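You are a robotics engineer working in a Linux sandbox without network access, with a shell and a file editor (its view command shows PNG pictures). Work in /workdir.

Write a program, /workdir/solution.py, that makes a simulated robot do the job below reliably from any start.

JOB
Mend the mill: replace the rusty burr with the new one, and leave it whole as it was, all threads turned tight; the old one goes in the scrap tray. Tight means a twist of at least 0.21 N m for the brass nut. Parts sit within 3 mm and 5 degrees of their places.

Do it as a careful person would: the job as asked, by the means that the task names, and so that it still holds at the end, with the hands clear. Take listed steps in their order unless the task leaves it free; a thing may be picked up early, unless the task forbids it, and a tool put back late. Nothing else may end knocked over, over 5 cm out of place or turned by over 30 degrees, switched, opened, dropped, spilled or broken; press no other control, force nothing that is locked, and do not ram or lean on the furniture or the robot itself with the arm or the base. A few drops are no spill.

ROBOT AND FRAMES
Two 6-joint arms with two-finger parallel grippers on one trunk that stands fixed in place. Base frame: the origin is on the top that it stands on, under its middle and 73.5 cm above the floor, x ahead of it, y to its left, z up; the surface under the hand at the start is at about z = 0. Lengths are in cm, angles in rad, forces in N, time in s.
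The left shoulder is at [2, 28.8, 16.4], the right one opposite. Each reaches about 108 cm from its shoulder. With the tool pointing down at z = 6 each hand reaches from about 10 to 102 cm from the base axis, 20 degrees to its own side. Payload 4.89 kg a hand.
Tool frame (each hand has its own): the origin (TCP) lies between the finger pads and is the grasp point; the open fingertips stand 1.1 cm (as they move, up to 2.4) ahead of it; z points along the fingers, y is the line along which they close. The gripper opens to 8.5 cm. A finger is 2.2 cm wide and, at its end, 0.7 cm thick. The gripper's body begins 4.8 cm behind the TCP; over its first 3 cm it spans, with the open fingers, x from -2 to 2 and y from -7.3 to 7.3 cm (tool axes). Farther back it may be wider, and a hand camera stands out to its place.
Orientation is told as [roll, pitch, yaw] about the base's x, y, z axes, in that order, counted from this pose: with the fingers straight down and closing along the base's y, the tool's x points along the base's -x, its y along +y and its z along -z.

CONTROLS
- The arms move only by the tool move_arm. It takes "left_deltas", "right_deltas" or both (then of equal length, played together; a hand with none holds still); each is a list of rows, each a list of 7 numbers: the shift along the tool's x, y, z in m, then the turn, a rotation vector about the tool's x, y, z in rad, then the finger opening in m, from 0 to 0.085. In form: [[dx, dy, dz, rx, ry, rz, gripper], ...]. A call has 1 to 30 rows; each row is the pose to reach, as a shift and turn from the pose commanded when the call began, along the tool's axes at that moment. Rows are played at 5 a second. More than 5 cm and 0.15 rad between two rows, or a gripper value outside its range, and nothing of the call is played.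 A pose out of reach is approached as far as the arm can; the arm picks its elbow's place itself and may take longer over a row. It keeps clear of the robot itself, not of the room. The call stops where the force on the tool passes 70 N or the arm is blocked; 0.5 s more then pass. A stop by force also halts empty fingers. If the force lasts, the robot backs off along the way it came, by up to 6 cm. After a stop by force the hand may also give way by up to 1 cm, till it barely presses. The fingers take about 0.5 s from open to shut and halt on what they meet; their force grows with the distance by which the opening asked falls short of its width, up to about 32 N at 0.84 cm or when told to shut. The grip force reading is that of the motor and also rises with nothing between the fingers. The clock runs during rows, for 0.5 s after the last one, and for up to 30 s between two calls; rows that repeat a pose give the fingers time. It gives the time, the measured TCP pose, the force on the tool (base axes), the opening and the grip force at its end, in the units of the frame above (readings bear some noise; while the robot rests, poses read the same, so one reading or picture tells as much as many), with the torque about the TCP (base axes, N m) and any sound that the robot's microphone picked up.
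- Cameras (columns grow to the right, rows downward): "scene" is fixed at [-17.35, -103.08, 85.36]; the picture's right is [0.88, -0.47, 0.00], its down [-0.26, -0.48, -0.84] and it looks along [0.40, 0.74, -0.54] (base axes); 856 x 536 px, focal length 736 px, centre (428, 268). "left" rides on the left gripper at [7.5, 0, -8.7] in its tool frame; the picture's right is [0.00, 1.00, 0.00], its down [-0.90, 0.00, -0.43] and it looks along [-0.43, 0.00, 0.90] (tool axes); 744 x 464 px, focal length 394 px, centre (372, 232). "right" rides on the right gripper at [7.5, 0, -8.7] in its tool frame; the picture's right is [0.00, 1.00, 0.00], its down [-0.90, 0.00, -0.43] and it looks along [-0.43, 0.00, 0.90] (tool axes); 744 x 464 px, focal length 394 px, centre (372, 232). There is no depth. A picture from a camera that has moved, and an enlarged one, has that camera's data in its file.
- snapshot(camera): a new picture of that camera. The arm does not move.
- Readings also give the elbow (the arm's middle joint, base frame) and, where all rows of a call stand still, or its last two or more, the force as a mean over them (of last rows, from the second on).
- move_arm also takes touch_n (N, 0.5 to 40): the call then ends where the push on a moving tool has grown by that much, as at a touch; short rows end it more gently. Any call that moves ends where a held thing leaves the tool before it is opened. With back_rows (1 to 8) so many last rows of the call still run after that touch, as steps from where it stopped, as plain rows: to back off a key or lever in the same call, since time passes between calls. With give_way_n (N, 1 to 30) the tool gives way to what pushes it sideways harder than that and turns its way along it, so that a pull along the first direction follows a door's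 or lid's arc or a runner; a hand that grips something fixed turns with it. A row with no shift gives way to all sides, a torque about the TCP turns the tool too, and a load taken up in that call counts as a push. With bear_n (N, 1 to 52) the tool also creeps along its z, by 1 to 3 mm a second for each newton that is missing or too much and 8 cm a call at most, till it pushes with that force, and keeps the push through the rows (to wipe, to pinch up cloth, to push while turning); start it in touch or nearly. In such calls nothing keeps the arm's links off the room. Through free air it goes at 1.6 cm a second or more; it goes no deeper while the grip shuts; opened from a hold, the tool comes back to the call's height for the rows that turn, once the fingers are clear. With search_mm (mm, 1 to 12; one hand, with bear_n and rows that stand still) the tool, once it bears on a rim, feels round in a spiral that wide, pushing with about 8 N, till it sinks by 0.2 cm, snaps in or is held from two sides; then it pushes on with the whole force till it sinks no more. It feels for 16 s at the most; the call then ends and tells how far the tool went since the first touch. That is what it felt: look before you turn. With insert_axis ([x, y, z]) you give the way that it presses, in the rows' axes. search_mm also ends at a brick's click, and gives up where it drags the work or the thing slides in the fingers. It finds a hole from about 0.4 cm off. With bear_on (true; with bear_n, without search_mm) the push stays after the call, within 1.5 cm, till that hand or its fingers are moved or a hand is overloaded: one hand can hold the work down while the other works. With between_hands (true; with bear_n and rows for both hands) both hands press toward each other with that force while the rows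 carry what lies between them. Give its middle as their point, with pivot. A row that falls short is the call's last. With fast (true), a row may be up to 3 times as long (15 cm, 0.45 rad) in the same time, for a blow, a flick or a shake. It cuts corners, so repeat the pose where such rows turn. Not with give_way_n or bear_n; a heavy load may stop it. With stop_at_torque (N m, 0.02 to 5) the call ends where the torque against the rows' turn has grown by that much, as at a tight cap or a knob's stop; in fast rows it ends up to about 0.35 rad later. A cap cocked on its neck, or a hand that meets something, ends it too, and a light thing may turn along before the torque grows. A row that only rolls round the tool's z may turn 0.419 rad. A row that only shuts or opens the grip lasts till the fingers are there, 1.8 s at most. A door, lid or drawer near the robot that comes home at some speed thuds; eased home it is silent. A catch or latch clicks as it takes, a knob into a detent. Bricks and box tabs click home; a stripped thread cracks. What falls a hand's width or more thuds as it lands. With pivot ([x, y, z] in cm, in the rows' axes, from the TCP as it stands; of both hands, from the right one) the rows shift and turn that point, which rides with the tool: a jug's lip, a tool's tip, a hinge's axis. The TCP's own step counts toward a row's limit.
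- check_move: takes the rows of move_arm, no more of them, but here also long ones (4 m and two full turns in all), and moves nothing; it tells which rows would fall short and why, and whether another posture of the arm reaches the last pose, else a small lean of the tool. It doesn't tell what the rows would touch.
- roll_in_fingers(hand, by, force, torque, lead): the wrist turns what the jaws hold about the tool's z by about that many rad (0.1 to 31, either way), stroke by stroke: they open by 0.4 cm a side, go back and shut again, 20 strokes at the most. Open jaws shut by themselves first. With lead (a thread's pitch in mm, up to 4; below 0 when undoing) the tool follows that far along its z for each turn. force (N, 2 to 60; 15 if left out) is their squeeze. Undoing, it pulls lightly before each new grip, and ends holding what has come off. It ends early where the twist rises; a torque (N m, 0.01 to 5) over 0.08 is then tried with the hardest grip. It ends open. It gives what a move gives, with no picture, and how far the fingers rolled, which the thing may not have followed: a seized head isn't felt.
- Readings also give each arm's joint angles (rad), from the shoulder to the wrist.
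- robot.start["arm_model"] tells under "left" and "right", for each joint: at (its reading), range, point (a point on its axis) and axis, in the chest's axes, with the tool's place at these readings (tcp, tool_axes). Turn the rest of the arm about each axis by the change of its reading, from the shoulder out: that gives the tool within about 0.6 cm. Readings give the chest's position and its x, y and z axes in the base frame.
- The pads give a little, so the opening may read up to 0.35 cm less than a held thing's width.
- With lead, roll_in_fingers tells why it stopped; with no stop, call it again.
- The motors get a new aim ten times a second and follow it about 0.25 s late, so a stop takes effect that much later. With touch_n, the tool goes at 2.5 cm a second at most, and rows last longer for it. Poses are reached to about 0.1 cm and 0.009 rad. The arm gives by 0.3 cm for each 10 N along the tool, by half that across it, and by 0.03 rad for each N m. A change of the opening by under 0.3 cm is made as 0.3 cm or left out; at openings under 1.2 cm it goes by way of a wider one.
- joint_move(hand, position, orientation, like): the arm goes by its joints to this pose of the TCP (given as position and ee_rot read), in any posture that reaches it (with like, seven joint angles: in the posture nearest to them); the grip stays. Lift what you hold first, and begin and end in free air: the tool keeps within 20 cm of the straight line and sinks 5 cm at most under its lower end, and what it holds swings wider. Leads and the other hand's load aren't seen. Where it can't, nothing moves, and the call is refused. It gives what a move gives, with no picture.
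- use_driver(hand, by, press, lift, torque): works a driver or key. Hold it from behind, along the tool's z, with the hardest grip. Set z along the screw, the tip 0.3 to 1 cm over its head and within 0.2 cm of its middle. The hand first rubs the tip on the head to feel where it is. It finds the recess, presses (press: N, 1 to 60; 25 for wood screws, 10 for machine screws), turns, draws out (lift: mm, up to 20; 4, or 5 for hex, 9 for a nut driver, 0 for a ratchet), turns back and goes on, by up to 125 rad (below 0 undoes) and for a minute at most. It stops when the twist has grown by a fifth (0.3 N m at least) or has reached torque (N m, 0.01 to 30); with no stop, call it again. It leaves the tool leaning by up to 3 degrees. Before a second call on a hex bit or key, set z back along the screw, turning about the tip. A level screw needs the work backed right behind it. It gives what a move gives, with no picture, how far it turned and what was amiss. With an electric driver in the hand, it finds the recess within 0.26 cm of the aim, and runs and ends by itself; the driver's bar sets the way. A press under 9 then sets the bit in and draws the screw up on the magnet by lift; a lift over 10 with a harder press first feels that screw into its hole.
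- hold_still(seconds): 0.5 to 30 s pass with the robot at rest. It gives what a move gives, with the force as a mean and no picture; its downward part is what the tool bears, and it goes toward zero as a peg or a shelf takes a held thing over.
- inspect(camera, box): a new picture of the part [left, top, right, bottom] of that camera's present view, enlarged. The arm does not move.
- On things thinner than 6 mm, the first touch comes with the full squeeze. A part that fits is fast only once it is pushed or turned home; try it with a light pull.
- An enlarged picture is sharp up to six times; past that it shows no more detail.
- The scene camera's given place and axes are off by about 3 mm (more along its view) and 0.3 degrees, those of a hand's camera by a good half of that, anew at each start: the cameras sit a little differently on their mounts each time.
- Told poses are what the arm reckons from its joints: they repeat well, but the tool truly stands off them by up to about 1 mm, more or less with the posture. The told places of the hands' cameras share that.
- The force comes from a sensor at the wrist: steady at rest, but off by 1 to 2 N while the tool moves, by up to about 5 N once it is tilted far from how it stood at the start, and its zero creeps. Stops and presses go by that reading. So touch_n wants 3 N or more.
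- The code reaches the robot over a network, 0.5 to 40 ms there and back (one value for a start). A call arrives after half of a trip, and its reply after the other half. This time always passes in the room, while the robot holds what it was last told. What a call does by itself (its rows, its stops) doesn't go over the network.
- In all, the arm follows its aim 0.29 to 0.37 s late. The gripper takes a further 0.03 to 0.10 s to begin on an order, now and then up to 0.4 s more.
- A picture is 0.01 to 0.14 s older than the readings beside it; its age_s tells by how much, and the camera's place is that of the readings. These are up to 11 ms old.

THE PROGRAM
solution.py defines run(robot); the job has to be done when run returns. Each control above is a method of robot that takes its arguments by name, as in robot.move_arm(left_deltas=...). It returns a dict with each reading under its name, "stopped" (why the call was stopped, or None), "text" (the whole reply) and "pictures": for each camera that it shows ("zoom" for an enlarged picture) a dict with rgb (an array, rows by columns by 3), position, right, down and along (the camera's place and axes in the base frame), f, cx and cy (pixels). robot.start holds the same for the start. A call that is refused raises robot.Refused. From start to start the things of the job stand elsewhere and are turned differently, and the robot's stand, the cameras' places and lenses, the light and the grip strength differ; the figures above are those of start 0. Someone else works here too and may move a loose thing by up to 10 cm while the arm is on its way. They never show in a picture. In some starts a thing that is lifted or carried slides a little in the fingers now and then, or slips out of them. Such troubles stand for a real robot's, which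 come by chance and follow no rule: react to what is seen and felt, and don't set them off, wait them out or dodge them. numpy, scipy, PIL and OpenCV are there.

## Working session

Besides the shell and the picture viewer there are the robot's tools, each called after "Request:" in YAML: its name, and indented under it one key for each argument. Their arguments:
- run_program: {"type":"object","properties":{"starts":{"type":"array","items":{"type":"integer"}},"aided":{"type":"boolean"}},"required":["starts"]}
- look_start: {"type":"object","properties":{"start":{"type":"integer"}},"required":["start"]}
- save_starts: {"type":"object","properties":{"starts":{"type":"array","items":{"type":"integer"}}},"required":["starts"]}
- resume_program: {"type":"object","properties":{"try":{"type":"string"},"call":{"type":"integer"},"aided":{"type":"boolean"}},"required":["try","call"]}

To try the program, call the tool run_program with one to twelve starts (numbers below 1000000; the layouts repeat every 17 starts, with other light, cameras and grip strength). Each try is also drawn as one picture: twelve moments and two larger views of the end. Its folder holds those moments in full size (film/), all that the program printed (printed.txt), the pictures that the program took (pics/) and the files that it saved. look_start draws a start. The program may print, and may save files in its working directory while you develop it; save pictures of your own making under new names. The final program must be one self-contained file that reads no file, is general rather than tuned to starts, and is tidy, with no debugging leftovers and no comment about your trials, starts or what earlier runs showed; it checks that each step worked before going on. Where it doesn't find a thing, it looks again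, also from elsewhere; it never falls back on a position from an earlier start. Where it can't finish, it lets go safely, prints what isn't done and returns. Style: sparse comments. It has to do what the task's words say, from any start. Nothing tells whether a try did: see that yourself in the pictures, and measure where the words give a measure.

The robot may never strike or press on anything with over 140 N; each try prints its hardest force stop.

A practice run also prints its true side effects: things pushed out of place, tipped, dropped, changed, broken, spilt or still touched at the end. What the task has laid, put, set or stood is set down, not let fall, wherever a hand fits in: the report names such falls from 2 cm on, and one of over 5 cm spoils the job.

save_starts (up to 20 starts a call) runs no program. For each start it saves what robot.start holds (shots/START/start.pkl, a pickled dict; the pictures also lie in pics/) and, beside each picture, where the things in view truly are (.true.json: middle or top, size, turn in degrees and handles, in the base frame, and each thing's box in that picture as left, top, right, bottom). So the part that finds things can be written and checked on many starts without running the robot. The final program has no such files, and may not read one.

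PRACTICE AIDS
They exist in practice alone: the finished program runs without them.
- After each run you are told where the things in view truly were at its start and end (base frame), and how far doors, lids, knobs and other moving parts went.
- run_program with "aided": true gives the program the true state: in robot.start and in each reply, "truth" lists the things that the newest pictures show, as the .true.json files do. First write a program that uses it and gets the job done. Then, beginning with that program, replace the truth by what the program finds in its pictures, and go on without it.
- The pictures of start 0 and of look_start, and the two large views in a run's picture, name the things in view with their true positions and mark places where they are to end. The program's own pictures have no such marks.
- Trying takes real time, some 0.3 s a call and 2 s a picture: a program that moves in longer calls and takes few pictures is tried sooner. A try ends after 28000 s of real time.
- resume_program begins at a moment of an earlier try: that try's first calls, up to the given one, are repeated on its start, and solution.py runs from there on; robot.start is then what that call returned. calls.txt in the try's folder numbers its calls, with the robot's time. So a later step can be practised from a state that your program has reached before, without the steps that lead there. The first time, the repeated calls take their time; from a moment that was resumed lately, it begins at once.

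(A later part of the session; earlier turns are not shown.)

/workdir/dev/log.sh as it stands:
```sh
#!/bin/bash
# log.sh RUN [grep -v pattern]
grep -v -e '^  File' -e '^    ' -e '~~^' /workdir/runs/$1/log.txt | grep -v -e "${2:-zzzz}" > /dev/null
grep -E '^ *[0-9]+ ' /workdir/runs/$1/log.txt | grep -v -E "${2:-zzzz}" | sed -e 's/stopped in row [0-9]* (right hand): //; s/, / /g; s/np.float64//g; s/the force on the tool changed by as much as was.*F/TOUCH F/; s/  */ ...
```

```bash
cd /workdir; dev/log.sh 023_start12 'align|check ' 170 | tail -n +121 | head -60; for s in 0 22; do dev/log.sh 023_start$s 'align|check ' 150 | grep -E '!!|==|guess|twist|left the'| cut -c1-110; done
```

```text
 296 brass nut q0.73 [38.31 -1.69 19.90] y100.8 t0.0 TRUE [38.4 -1.7] y135.0 t0 z19.9 #58
 302 grip w 3.16 F [ 0.3 -0.2 0.4]
 309 grip w 3.07 F [-0.3 -0.7 0. ]
 316 grip w 3.16 F [ 0. -0.3 0.5]
 323 grip w 3.13 F [ 0.9 -1.9 1.1]
 330 grip w 3.13 F [ 0.6 -1.1 -0.1]
 337 grip w 3.16 F [-0.2 0. 0.6]
 344 grip w 3.01 F [-0.6 0.2 0.5]
 346 torque stop [0.07 -0.03 -0.09]
 351 twist -0.033 yaw 2.408 [38.35 -1.64 21.77] rise 0.00 TRUE [38.4 -1.7] y30.0 t0 z19.3
 357 twist 0.083 yaw 2.285 [38.35 -1.64 21.77] rise 0.00 TRUE [38.4 -1.7] y23.0 t0 z19.3
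 363 twist 0.180 yaw 2.169 [38.35 -1.64 21.76] rise 0.00 TRUE [38.4 -1.7] y16.0 t0 z19.3
 369 twist 0.245 yaw 2.052 [38.35 -1.63 21.75] rise 0.00 TRUE [38.4 -1.7] y11.0 t0 z19.3
 375 twist 0.327 yaw 1.985 [38.35 -1.63 21.73] rise 0.00 TRUE [38.4 -1.7] y8.0 t0 z19.3
 381 twist 0.368 yaw 1.934 [38.35 -1.66 21.73] rise 0.00 TRUE [38.4 -1.7] y6.0 t0 z19.3
 384 mill q0.78 [38.30 -1.71 0.00] y94.9 t0.0 TRUE [38.3 -1.7] y-85.0 t0 z0.0 #59
 385 brass nut q0.77 [38.29 -1.71 19.30] y107.5 t0.0 TRUE [38.4 -1.7] y6.0 t0 z19.3 #60
 385 end; tight True t=632 real 1043 s cpu 33 s
 1 == survey t=0 
 7 == calibrate t=9 
 19 == take brass nut t=38 
 85 == lay_aside brass nut t=155 
 93 == take spacer t=166 
 102 == lay_aside spacer t=178 
 110 == take crank t=188 
 119 == lay_aside crank t=202 
 127 == take hopper t=214 
 137 == lay_aside hopper t=235 
 145 == scrap rusty burr t=245 
 145 == take rusty burr t=245 
 165 == mount new burr t=277 
 165 == take new burr t=277 
 186 == mount hopper t=309 
 186 == take hopper t=309 
 208 !! check_resting Mishap the hopper is not where it was
 208 == recover t=342 
 211 == find hopper t=346 
 229 guess [26.5 7.0 12.2] t0 -> ok cpu 32
 229 == mount crank t=374 
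 229 == take crank t=374 
 243 !! mount Mishap the crank met something
 243 == recover t=399 
 245 == lay_aside crank t=402 try 2
 253 == mount crank t=414 try 2
 253 == take crank t=414 try 2
 267 !! mount Mishap the crank met something
 267 == recover t=433 try 2
 269 == lay_aside crank t=436 try 3
 278 == mount crank t=449 try 3
 278 == take crank t=449 try 3
 292 !! mount Mishap the crank met something
 292 == recover t=469 try 3
 294 == lay_aside crank t=472 try 4
 302 == mount crank t=484 try 4
 302 == take crank t=484 try 4
 309 stop: the held thing left the tool; the commanded pose is now the [52.08 -25.55 5.47] F [-0.4 -0.2 -0.1] 
 309 !! lift Mishap the held thing left the tool; the commanded pose is now the measured one
 309 == recover t=494 try 4
 313 == find crank t=502 
 331 guess [51.6 -26.0 2.0] t0 -> ok cpu 50
 331 == mount crank t=536 try 5
 331 == take crank t=536 try 5
 345 !! mount Mishap the crank met something
 345 == recover t=558 try 5
 347 == lay_aside crank t=562 try 5
 355 == mount crank t=573 try 6
 355 == take crank t=573 try 6
 375 == mount spacer t=599 
 375 == take spacer t=599 
 395 == mount brass nut t=624 
 395 == take brass nut t=624 
 418 == tighten brass nut t=660 
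 479 twist -0.035 yaw 3.016 [26.66 7.05 21.73] rise 0.00 TRUE [26.7 7.1] y138.0 t0 z19.3
 485 twist 0.075 yaw 2.901 [26.66 7.05 21.73] rise 0.00 TRUE [26.7 7.1] y131.0 t0 z19.3
 491 twist 0.145 yaw 2.782 [26.66 7.05 21.72] rise 0.00 TRUE [26.7 7.1] y124.0 t0 z19.3
 497 twist 0.263 yaw 2.665 [26.66 7.05 21.71] rise 0.00 TRUE [26.7 7.1] y118.0 t0 z19.3
 503 twist 0.295 yaw 2.608 [26.66 7.04 21.69] rise 0.00 TRUE [26.7 7.1] y115.0 t0 z19.3
 509 twist 0.383 yaw 2.561 [26.67 7.04 21.68] rise 0.00 TRUE [26.7 7.1] y113.0 t0 z19.3
 1 == survey t=0 
 7 == calibrate t=8 
 19 == take brass nut t=39 
 84 == lay_aside brass nut t=154 
 92 == take spacer t=164 
 101 == lay_aside spacer t=176 
 109 == take crank t=186 
 118 == lay_aside crank t=200 
 126 == take hopper t=210 
 137 == lay_aside hopper t=230 
 145 == scrap rusty burr t=240 
 145 == take rusty burr t=240 
 165 == mount new burr t=271 
 165 == take new burr t=271 
 188 == mount hopper t=306 
 188 == take hopper t=306 
 210 == mount crank t=339 
 210 == take crank t=339 
 224 !! mount Mishap the crank met something
 224 == recover t=357 
 226 == lay_aside crank t=360 try 2
 234 == mount crank t=371 try 2
 234 == take crank t=371 try 2
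 255 == mount spacer t=397 
 255 == take spacer t=397 
 273 == mount brass nut t=420 
 273 == take brass nut t=420 
 295 == tighten brass nut t=453 
 354 twist -0.043 yaw 2.725 [24.76 7.57 21.73] rise 0.00 TRUE [24.8 7.6] y133.0 t0 z19.3
 360 twist 0.080 yaw 2.606 [24.77 7.58 21.73] rise 0.00 TRUE [24.8 7.6] y126.0 t0 z19.3
 366 twist 0.160 yaw 2.489 [24.77 7.58 21.72] rise 0.00 TRUE [24.8 7.6] y119.0 t0 z19.3
 372 twist 0.120 yaw 2.365 [24.76 7.59 21.71] rise 0.00 TRUE [24.8 7.6] y119.0 t0 z19.3
 378 twist 0.018 yaw 2.245 [24.77 7.6 21.7] rise 0.00 TRUE [24.8 7.6] y119.0 t0 z19.3
 384 twist -0.030 yaw 2.121 [24.77 7.6 21.7] rise 0.00 TRUE [24.8 7.6] y119.0 t0 z19.3
 390 twist 0.228 yaw 2.009 [24.77 7.63 21.7] rise 0.00 TRUE [24.8 7.6] y116.0 t0 z19.3
 396 twist 0.295 yaw 1.927 [24.77 7.63 21.7] rise 0.00 TRUE [24.8 7.6] y113.0 t0 z19.3
 402 twist 0.278 yaw 1.882 [24.78 7.59 21.69] rise 0.00 TRUE [24.8 7.6] y111.0 t0 z19.3
 408 twist 0.305 yaw 1.831 [24.79 7.6 21.68] rise 0.00 TRUE [24.8 7.6] y111.0 t0 z19.3
 415 twist 0.145 yaw 1.786 [24.79 7.61 21.68] rise 0.00 TRUE [24.8 7.6] y110.0 t0 z19.3
 421 twist 0.130 yaw 1.665 [24.79 7.62 21.66] rise 0.00 TRUE [24.8 7.6] y110.0 t0 z19.3
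 427 twist 0.028 yaw 1.539 [24.8 7.63 21.62] rise 0.00 TRUE [24.8 7.6] y110.0 t0 z19.3
 433 twist -0.087 yaw 1.418 [24.81 7.62 21.6] rise 0.00 TRUE [24.8 7.6] y110.0 t0 z19.3
 439 twist 0.030 yaw 1.302 [24.81 7.62 21.59] rise 0.00 TRUE [24.8 7.6] y110.0 t0 z19.3
 445 twist 0.242 yaw 1.190 [24.83 7.62 21.58] rise 0.00 TRUE [24.8 7.6] y109.0 t0 z19.3
 451 twist 0.247 yaw 1.121 [24.84 7.62 21.57] rise 0.00 TRUE [24.8 7.6] y109.0 t0 z19.3
 457 twist 0.258 yaw 1.051 [24.83 7.61 21.55] rise 0.00 TRUE [24.8 7.6] y109.0 t0 z19.3
 463 twist 0.068 yaw 0.991 [24.83 7.6 21.57] rise 0.00 TRUE [24.8 7.6] y108.0 t0 z19.3
 469 twist -0.055 yaw 0.869 [24.84 7.61 21.6] rise 0.00 TRUE [24.8 7.6] y108.0 t0 z19.3
 476 twist -0.162 yaw 0.646 [24.85 7.6 21.63] rise 0.00 TRUE [24.8 7.6] y109.0 t0 z19.3
 482 twist 0.247 yaw 0.537 [24.84 7.59 21.62] rise 0.00 TRUE [24.8 7.6] y108.0 t0 z19.3
 488 twist 0.255 yaw 0.473 [24.85 7.59 21.6] rise 0.00 TRUE [24.8 7.6] y108.0 t0 z19.3
 494 twist 0.253 yaw 0.407 [24.85 7.59 21.6] rise 0.00 TRUE [24.8 7.6] y107.0 t0 z19.3
 500 twist 0.195 yaw 0.348 [24.84 7.58 21.59] rise 0.00 TRUE [24.8 7.6] y107.0 t0 z19.3
 506 twist 0.038 yaw 0.232 [24.84 7.58 21.57] rise 0.00 TRUE [24.8 7.6] y107.0 t0 z19.3
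 512 twist -0.050 yaw 0.112 [24.84 7.57 21.56] rise 0.00 TRUE [24.8 7.6] y107.0 t0 z19.3
 518 twist 0.078 yaw -0.003 [24.84 7.57 21.56] rise 0.00 TRUE [24.8 7.6] y107.0 t0 z19.3
 524 twist 0.300 yaw -0.118 [24.83 7.56 21.55] rise 0.00 TRUE [24.8 7.6] y107.0 t0 z19.3
 530 twist 0.282 yaw -0.172 [24.82 7.57 21.54] rise 0.00 TRUE [24.8 7.6] y106.0 t0 z19.3
 537 twist 0.007 yaw -0.696 [24.78 7.59 21.51] rise 0.00 TRUE [24.8 7.6] y106.0 t0 z19.3
 543 twist 0.265 yaw -0.815 [24.77 7.59 21.46] rise 0.00 TRUE [24.8 7.6] y106.0 t0 z19.3
 549 twist 0.265 yaw -0.865 [24.77 7.6 21.45] rise 0.00 TRUE [24.8 7.6] y105.0 t0 z19.3
 555 twist 0.195 yaw -0.916 [24.79 7.57 21.44] rise 0.00 TRUE [24.8 7.6] y105.0 t0 z19.3
 561 twist 0.068 yaw -1.031 [24.79 7.57 21.44] rise 0.00 TRUE [24.8 7.6] y105.0 t0 z19.3
 567 twist -0.055 yaw -1.155 [24.79 7.58 21.47] rise 0.00 TRUE [24.8 7.6] y105.0 t0 z19.3
 573 twist 0.048 yaw -1.274 [24.8 7.58 21.49] rise 0.00 TRUE [24.8 7.6] y105.0 t0 z19.3
 579 twist 0.070 yaw -1.389 [24.8 7.6 21.48] rise 0.00 TRUE [24.8 7.6] y99.0 t0 z19.2
 585 twist 0.068 yaw -1.510 [24.81 7.6 21.49] rise 0.00 TRUE [24.8 7.6] y93.0 t0 z19.2
 591 twist 0.195 yaw -1.630 [24.81 7.58 21.51] rise 0.00 TRUE [24.8 7.6] y88.0 t0 z19.3
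 603 twist -0.190 yaw 3.657 [24.82 7.57 21.57] rise 0.00 TRUE [24.8 7.6] y88.0 t0 z19.3
 609 twist -0.160 yaw 3.529 [24.82 7.57 21.55] rise 0.00 TRUE [24.8 7.6] y88.0 t0 z19.3
 615 twist 0.147 yaw 3.415 [24.81 7.56 21.56] rise 0.00 TRUE [24.8 7.6] y88.0 t0 z19.3
 621 twist 0.290 yaw 3.304 [24.8 7.56 21.55] rise 0.00 TRUE [24.8 7.6] y88.0 t0 z19.3
 627 twist 0.220 yaw 3.254 [24.8 7.56 21.56] rise 0.00 TRUE [24.8 7.6] y88.0 t0 z19.3
 633 twist 0.130 yaw 3.159 [24.81 7.56 21.59] rise 0.00 TRUE [24.8 7.6] y88.0 t0 z19.3
 639 twist 0.022 yaw 3.036 [24.8 7.56 21.62] rise 0.00 TRUE [24.8 7.6] y88.0 t0 z19.3
 645 twist -0.130 yaw 2.913 [24.8 7.56 21.65] rise 0.00 TRUE [24.8 7.6] y88.0 t0 z19.3
 651 twist 0.025 yaw 2.798 [24.79 7.57 21.64] rise 0.00 TRUE [24.8 7.6] y88.0 t0 z19.3
 657 twist 0.375 yaw 2.688 [24.77 7.58 21.61] rise 0.00 TRUE [24.8 7.6] y88.0 t0 z19.3
```

View /workdir/runs/023_start3/fits2.jpg

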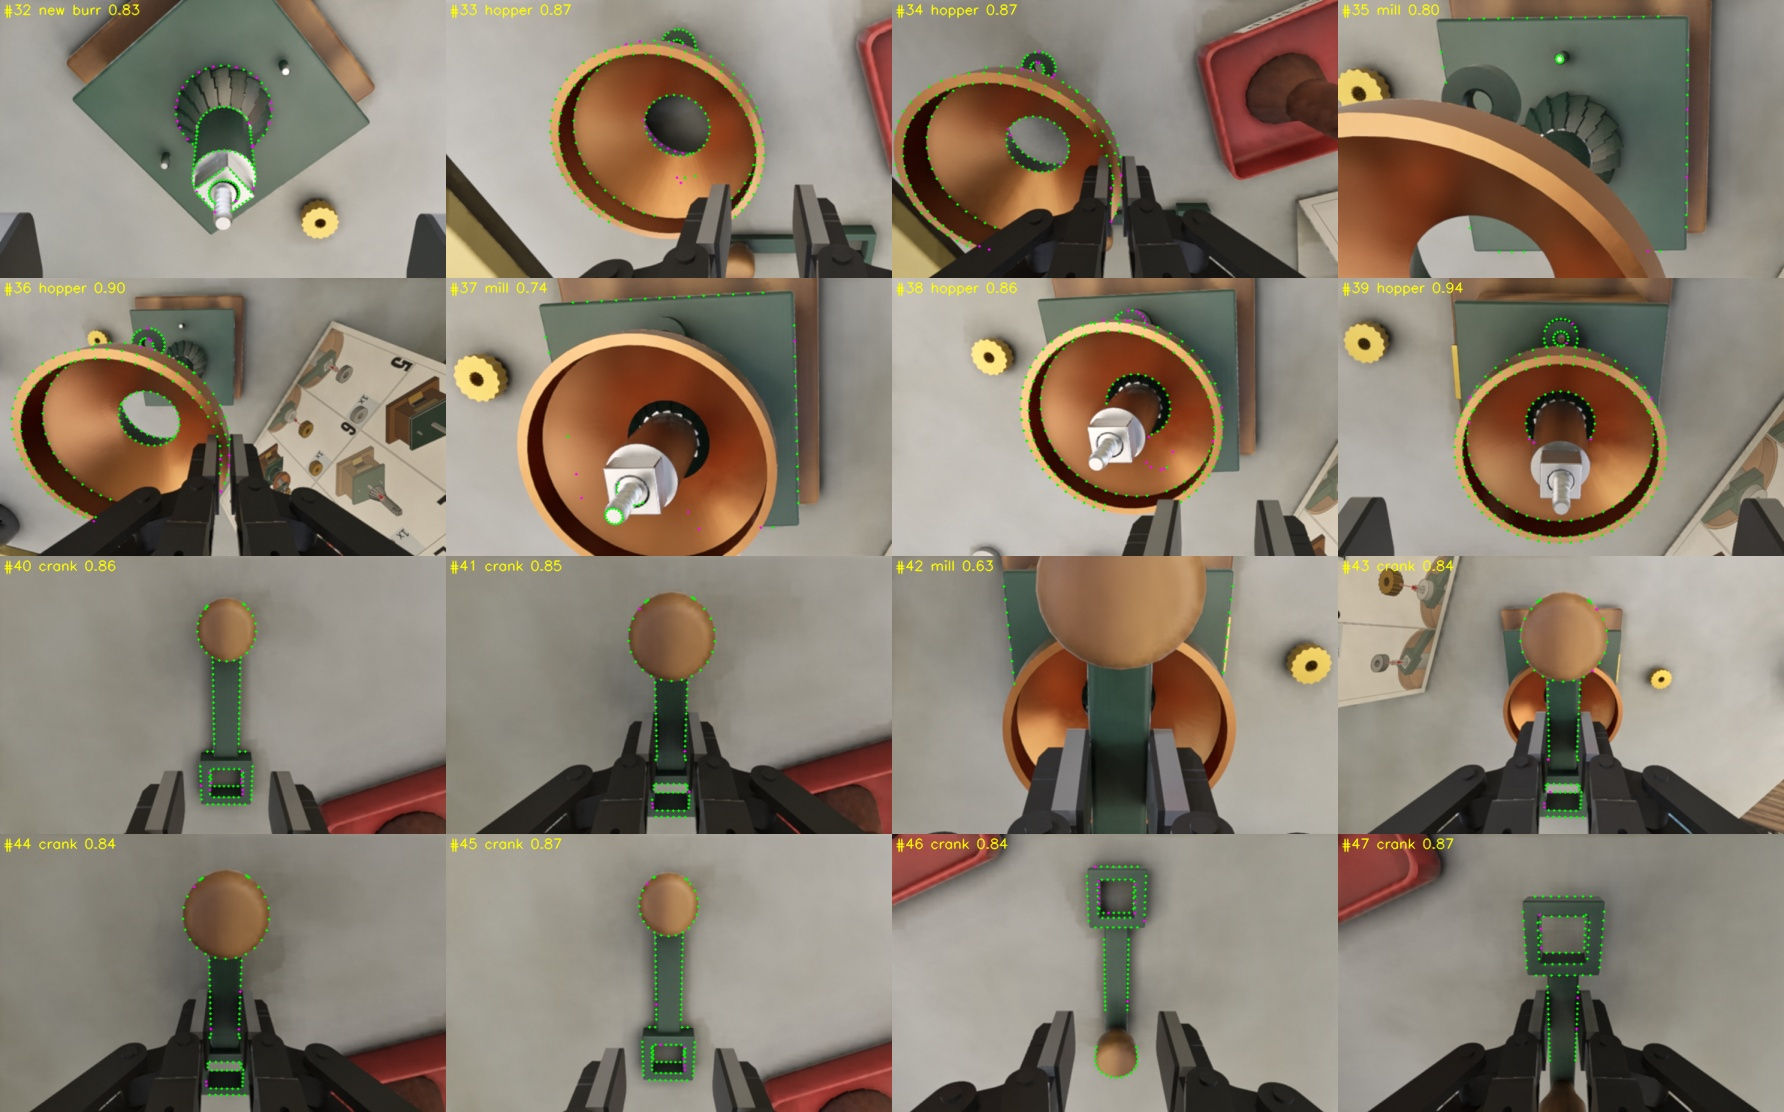

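```bash
cd /workdir; grep -l roll_in_fingers runs/*/printed.txt runs/*/log.txt 2>/dev/null | head -20; grep -h -A1 roll_in_fingers runs/*/printed.txt runs/*/log.txt 2>/dev/null | cut -c1-520 | head -40
```

```text
runs/003_start0/printed.txt
runs/016_start0/log.txt
>> roll_in_fingers {'hand': 'right', 'by': -6.28, 'force': 30, 'torque': 0.6, 'lead': -1.0} pics []
   time: 33.1 | position: [26.68, 7.05, 21.86] | ee_rot: [0.002, -0.004, -3.142] | force: [-0.1, -0.2, 0.0] | mean force: [-0.24, -0.13, -0.34] | torque: [0.04, -0.01, 0.01] | gripper_width: 4.63 | grasp_force: 0.0 | fingers rolled: -6.283 | strokes: 3
--
>> roll_in_fingers {'hand': 'right', 'by': -6.28, 'force': 30, 'torque': 0.6, 'lead': -1.0} pics []
   time: 68.0 | position: [26.68, 7.06, 21.94] | ee_rot: [0.007, -0.004, 3.137] | force: [-0.5, -0.2, 0.0] | mean force: [-0.25, -0.26, 0.02] | torque: [0.06, -0.09, 0.01] | gripper_width: 4.52 | grasp_force: 0.2 | fingers rolled: -6.283 | strokes: 3
--
>> roll_in_fingers {'hand': 'right', 'by': -6.28, 'force': 30, 'torque': 0.6, 'lead': -1.0} pics []
   time: 102.0 | position: [26.67, 7.05, 22.05] | ee_rot: [0.0, 0.004, 3.138] | force: [-0.2, 0.0, 0.0] | mean force: [-0.25, 0.01, -0.1] | torque: [0.02, -0.03, 0.0] | gripper_width: 4.52 | grasp_force: 0.0 | fingers rolled: -6.283 | strokes: 3
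--
>> roll_in_fingers {'hand': 'right', 'by': -6.28, 'force': 30, 'torque': 0.6, 'lead': -1.0} pics []
   time: 135.7 | position: [26.7, 7.04, 22.17] | ee_rot: [-0.003, -0.002, 3.133] | force: [-0.5, 0.0, 0.0] | mean force: [-0.32, 0.02, 0.1] | torque: [0.0, -0.06, 0.0] | gripper_width: 4.52 | grasp_force: 0.1 | fingers rolled: -6.283 | strokes: 3
--
>> roll_in_fingers {'hand': 'right', 'by': -6.28, 'force': 30, 'torque': 0.6, 'lead': -1.0} pics []
   time: 170.8 | position: [26.74, 7.07, 22.24] | ee_rot: [0.011, -0.01, 3.135] | force: [-0.4, 0.0, 0.1] | mean force: [-0.29, -0.08, 0.06] | torque: [0.01, -0.07, 0.0] | gripper_width: 4.52 | grasp_force: 0.2 | fingers rolled: -6.283 | strokes: 3
--
>> roll_in_fingers {'hand': 'right', 'by': -6.28, 'force': 30, 'torque': 0.6, 'lead': -1.0} pics []
   time: 205.6 | position: [26.66, 7.06, 22.38] | ee_rot: [0.005, 0.003, 3.138] | force: [-0.3, 0.1, 0.3] | mean force: [-0.3, 0.0, 0.32] | torque: [0.01, -0.04, 0.01] | gripper_width: 4.52 | grasp_force: 0.1 | fingers rolled: -6.283 | strokes: 3
--
>> roll_in_fingers {'hand': 'right', 'by': -6.28, 'force': 30, 'torque': 0.6, 'lead': -1.0} pics []
   time: 223.7 | position: [26.68, 7.06, 22.88] | ee_rot: [0.005, 0.005, -2.801] | force: [-0.6, 0.0, -0.6] | torque: [0.01, -0.09, 0.0] | gripper_width: 2.99 | grasp_force: 31.4 | fingers rolled: -3.491 | strokes: 2 | stopped: it has come off its thread and is still held
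--
>> roll_in_fingers {'hand': 'right', 'by': -6.28, 'force': 30, 'torque': 0.6, 'lead': -1.0} pics []
   time: 255.8 | position: [26.61, 7.06, 23.43] | ee_rot: [0.004, 0.002, -2.805] | force: [-0.4, 0.1, -0.9] | torque: [0.01, -0.06, 0.0] | gripper_width: 2.99 | grasp_force: 31.6 | fingers rolled: -6.283 | strokes: 3 | stopped: it has come off its thread and is still held
--
  35   roll_in_fingers {'hand': 'right', 'by': -31.0, 'lead': np.float64(-1.25), 'force': 30, 'torque': 0.6} time: 114.9 | position: [26.65, 7.04, 22.06] | ee_rot: [-0.003, -0.009, -2.754] | contact_force: [-0.5, -0.2, 0.3] | mean force: [-0.48, -0.25, 0.18] | torque: [0.02, -0.07, 0.0] | gripper_width: 4.63 | grasp_force: 0.1 | fingers rolled: -15.359 | strokes: 6
  36   roll_in_fingers {'hand': 'right', 'by': -31.0, 'lead': np.float64(-1.25), 'force': 30, 'torque': 0.6} time: 178.5 | position: [26.66, 7.07, 22.27] | ee_rot: [0.017, -0.009, -2.747] | contact_force: [0.0, -0.3, 0.0] | mean force: [-0.07, -0.33, 0.03] | torque: [0.06, -0.03, 0.02] | gripper_width: 4.55 | grasp_force: 0.1 | fingers rolled: -12.566 | strokes: 5
  37   roll_in_fingers {'hand': 'right', 'by': -31.0, 'lead': np.float64(-1.25), 'force': 30, 'torque': 0.6} time: 242.6 | position: [26.65, 7.08, 22.5] | ee_rot: [0.018, -0.012, -2.754] | contact_force: [0.0, -0.3, 0.1] | mean force: [-0.07, -0.51, -0.56] | torque: [0.08, -0.02, 0.0] | gripper_width: 4.52 | grasp_force: 0.1 | fingers rolled: -12.566 | strokes: 5
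  38   roll_in_fingers {'hand': 'right', 'by': -31.0, 'lead': np.float64(-1.25), 'force': 30, 'torque': 0.6} time: 294.4 | position: [26.67, 7.03, 22.73] | ee_rot: [0.016, -0.004, 2.974] | contact_force: [-0.4, -0.3, 0.3] | mean force: [-0.03, -0.3, 0.24] | torque: [0.06, -0.07, 0.01] | gripper_width: 4.52 | grasp_force: 0.0 | fingers rolled: -5.69 | strokes: 5 | stopped: the twist at the wrist rose to the torque asked for
  38   !! unscrew Mishap the nut does not come off
```

```bash
cd /workdir; dev/log.sh 023_start0 'check ' 170 | awk '$1>=236 && $1<=268'; dev/log.sh 023_start22 'check ' 170 | awk '($1>=218 && $1<=226) || ($1>=336 && $1<=354)'
```

```text
 237 crank q0.86 [55.51 -22.87 3.00] y-138.0 t0.4 grasp [4.20 -0.04 -2.52] rpy[-0.1 -0.0 179.8] TRUE [52.1 -26.1] y-138.0 t0 z3.0 #40
 240 mill q0.63 [25.94 6.54 0.00] y42.0 t0.0 TRUE [26.7 7.1] y-138.0 t0 z0.0 #41
 241 crank q0.82 [26.43 6.96 23.69] y-138.8 t0.5 grasp [4.20 -0.07 -2.53] rpy[-0.7 -0.2 179.4] TRUE [23.0 3.8] y-138.0 t0 z23.7 #42
 242 align miss mm [-0.7 -0.5 -0.2] mrad [0 -2 -1]
 243 stop: TOUCH; the [22.77 3.75 23.08] F [-0.4 -0.1 -1.0] w 1.61
 243 !! mount Mishap the crank met something
 243 == recover t=399 
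 245 == lay_aside crank t=402 try 2
 248 crank q0.83 [55.56 -24.93 2.22] y-138.5 t4.1 grasp [4.23 -0.06 -2.39] rpy[-0.7 4.0 179.6] TRUE [52.0 -28.2] y-138.0 t4 z1.4 #43
 250 stop: TOUCH; the [52.57 -27.6 2.65] F [0.4 -0.4 0.8] w 1.61
 253 crank q0.83 [55.52 -24.90 -0.00] y-138.5 t0.0 TRUE [52.2 -28.1] y-139.0 t0 z0.0 #44
 253 == mount crank t=414 try 2
 253 == take crank t=414 try 2
 256 crank q0.79 [55.54 -24.90 -0.00] y-138.5 t0.0 TRUE [52.2 -28.1] y-139.0 t0 z0.0 #45
 257 align miss mm [-0.4 -0.5 0.1] mrad [-3 -2 -2]
 259 grip w 1.61 F [ 0.3 -0.3 1. ]
 261 crank q0.85 [55.57 -24.86 2.94] y-138.7 t1.0 grasp [4.25 -0.06 -2.56] rpy[-1.2 -0.2 179.4] TRUE [52.2 -28.0] y-138.0 t0 z2.9 #46
 264 mill q0.58 [26.02 6.62 0.00] y41.9 t0.0 TRUE [26.7 7.1] y-138.0 t0 z0.0 #47
 265 crank q0.86 [25.88 6.47 23.65] y-139.0 t0.8 grasp [4.24 -0.06 -2.56] rpy[-1.7 -0.3 179.2] TRUE [22.4 3.3] y-138.0 t1 z23.7 #48
 266 align miss mm [-0.3 -0.0 -0.1] mrad [4 -1 5]
 267 stop: TOUCH; the [22.83 3.84 22.95] F [2.0 2.0 -0.1] w 1.61
 267 !! mount Mishap the crank met something
 267 == recover t=433 try 2
 218 crank q0.83 [25.73 -9.01 3.02] y-140.3 t0.4 grasp [4.13 -0.02 -2.53] rpy[-0.4 -0.1 180.0] TRUE [22.0 -12.1] y-140.0 t0 z3.0 #39
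 221 mill q0.61 [24.02 6.98 0.00] y37.3 t0.0 TRUE [24.8 7.6] y-143.0 t0 z0.0 #40
 222 crank q0.84 [24.79 7.63 23.69] y-142.9 t0.1 grasp [4.12 -0.02 -2.52] rpy[-0.9 -0.2 179.7] TRUE [20.9 4.7] y-143.0 t0 z23.7 #41
 223 align miss mm [-0.3 0.6 -0.1] mrad [2 -0 -1]
 224 stop: TOUCH; the [20.68 4.53 23.11] F [0.3 0.8 -0.1] w 1.59
 224 !! mount Mishap the crank met something
 224 == recover t=357 
 226 == lay_aside crank t=360 try 2
 339 align miss mm [-0.3 -0.3 -1.2] mrad [2 2 0]
 340 grip w 3.12 F [-0.1 0. 0.9]
 346 align miss mm [-0.4 -0.1 -0.7] mrad [3 -2 0]
 347 grip w 3.16 F [ 0.3 -0.1 0.6]
 349 torque stop [0.0 0.0 -0.12]
 354 twist -0.043 yaw 2.725 [24.76 7.57 21.73] rise 0.00 TRUE [24.8 7.6] y133.0 t0 z19.3
```

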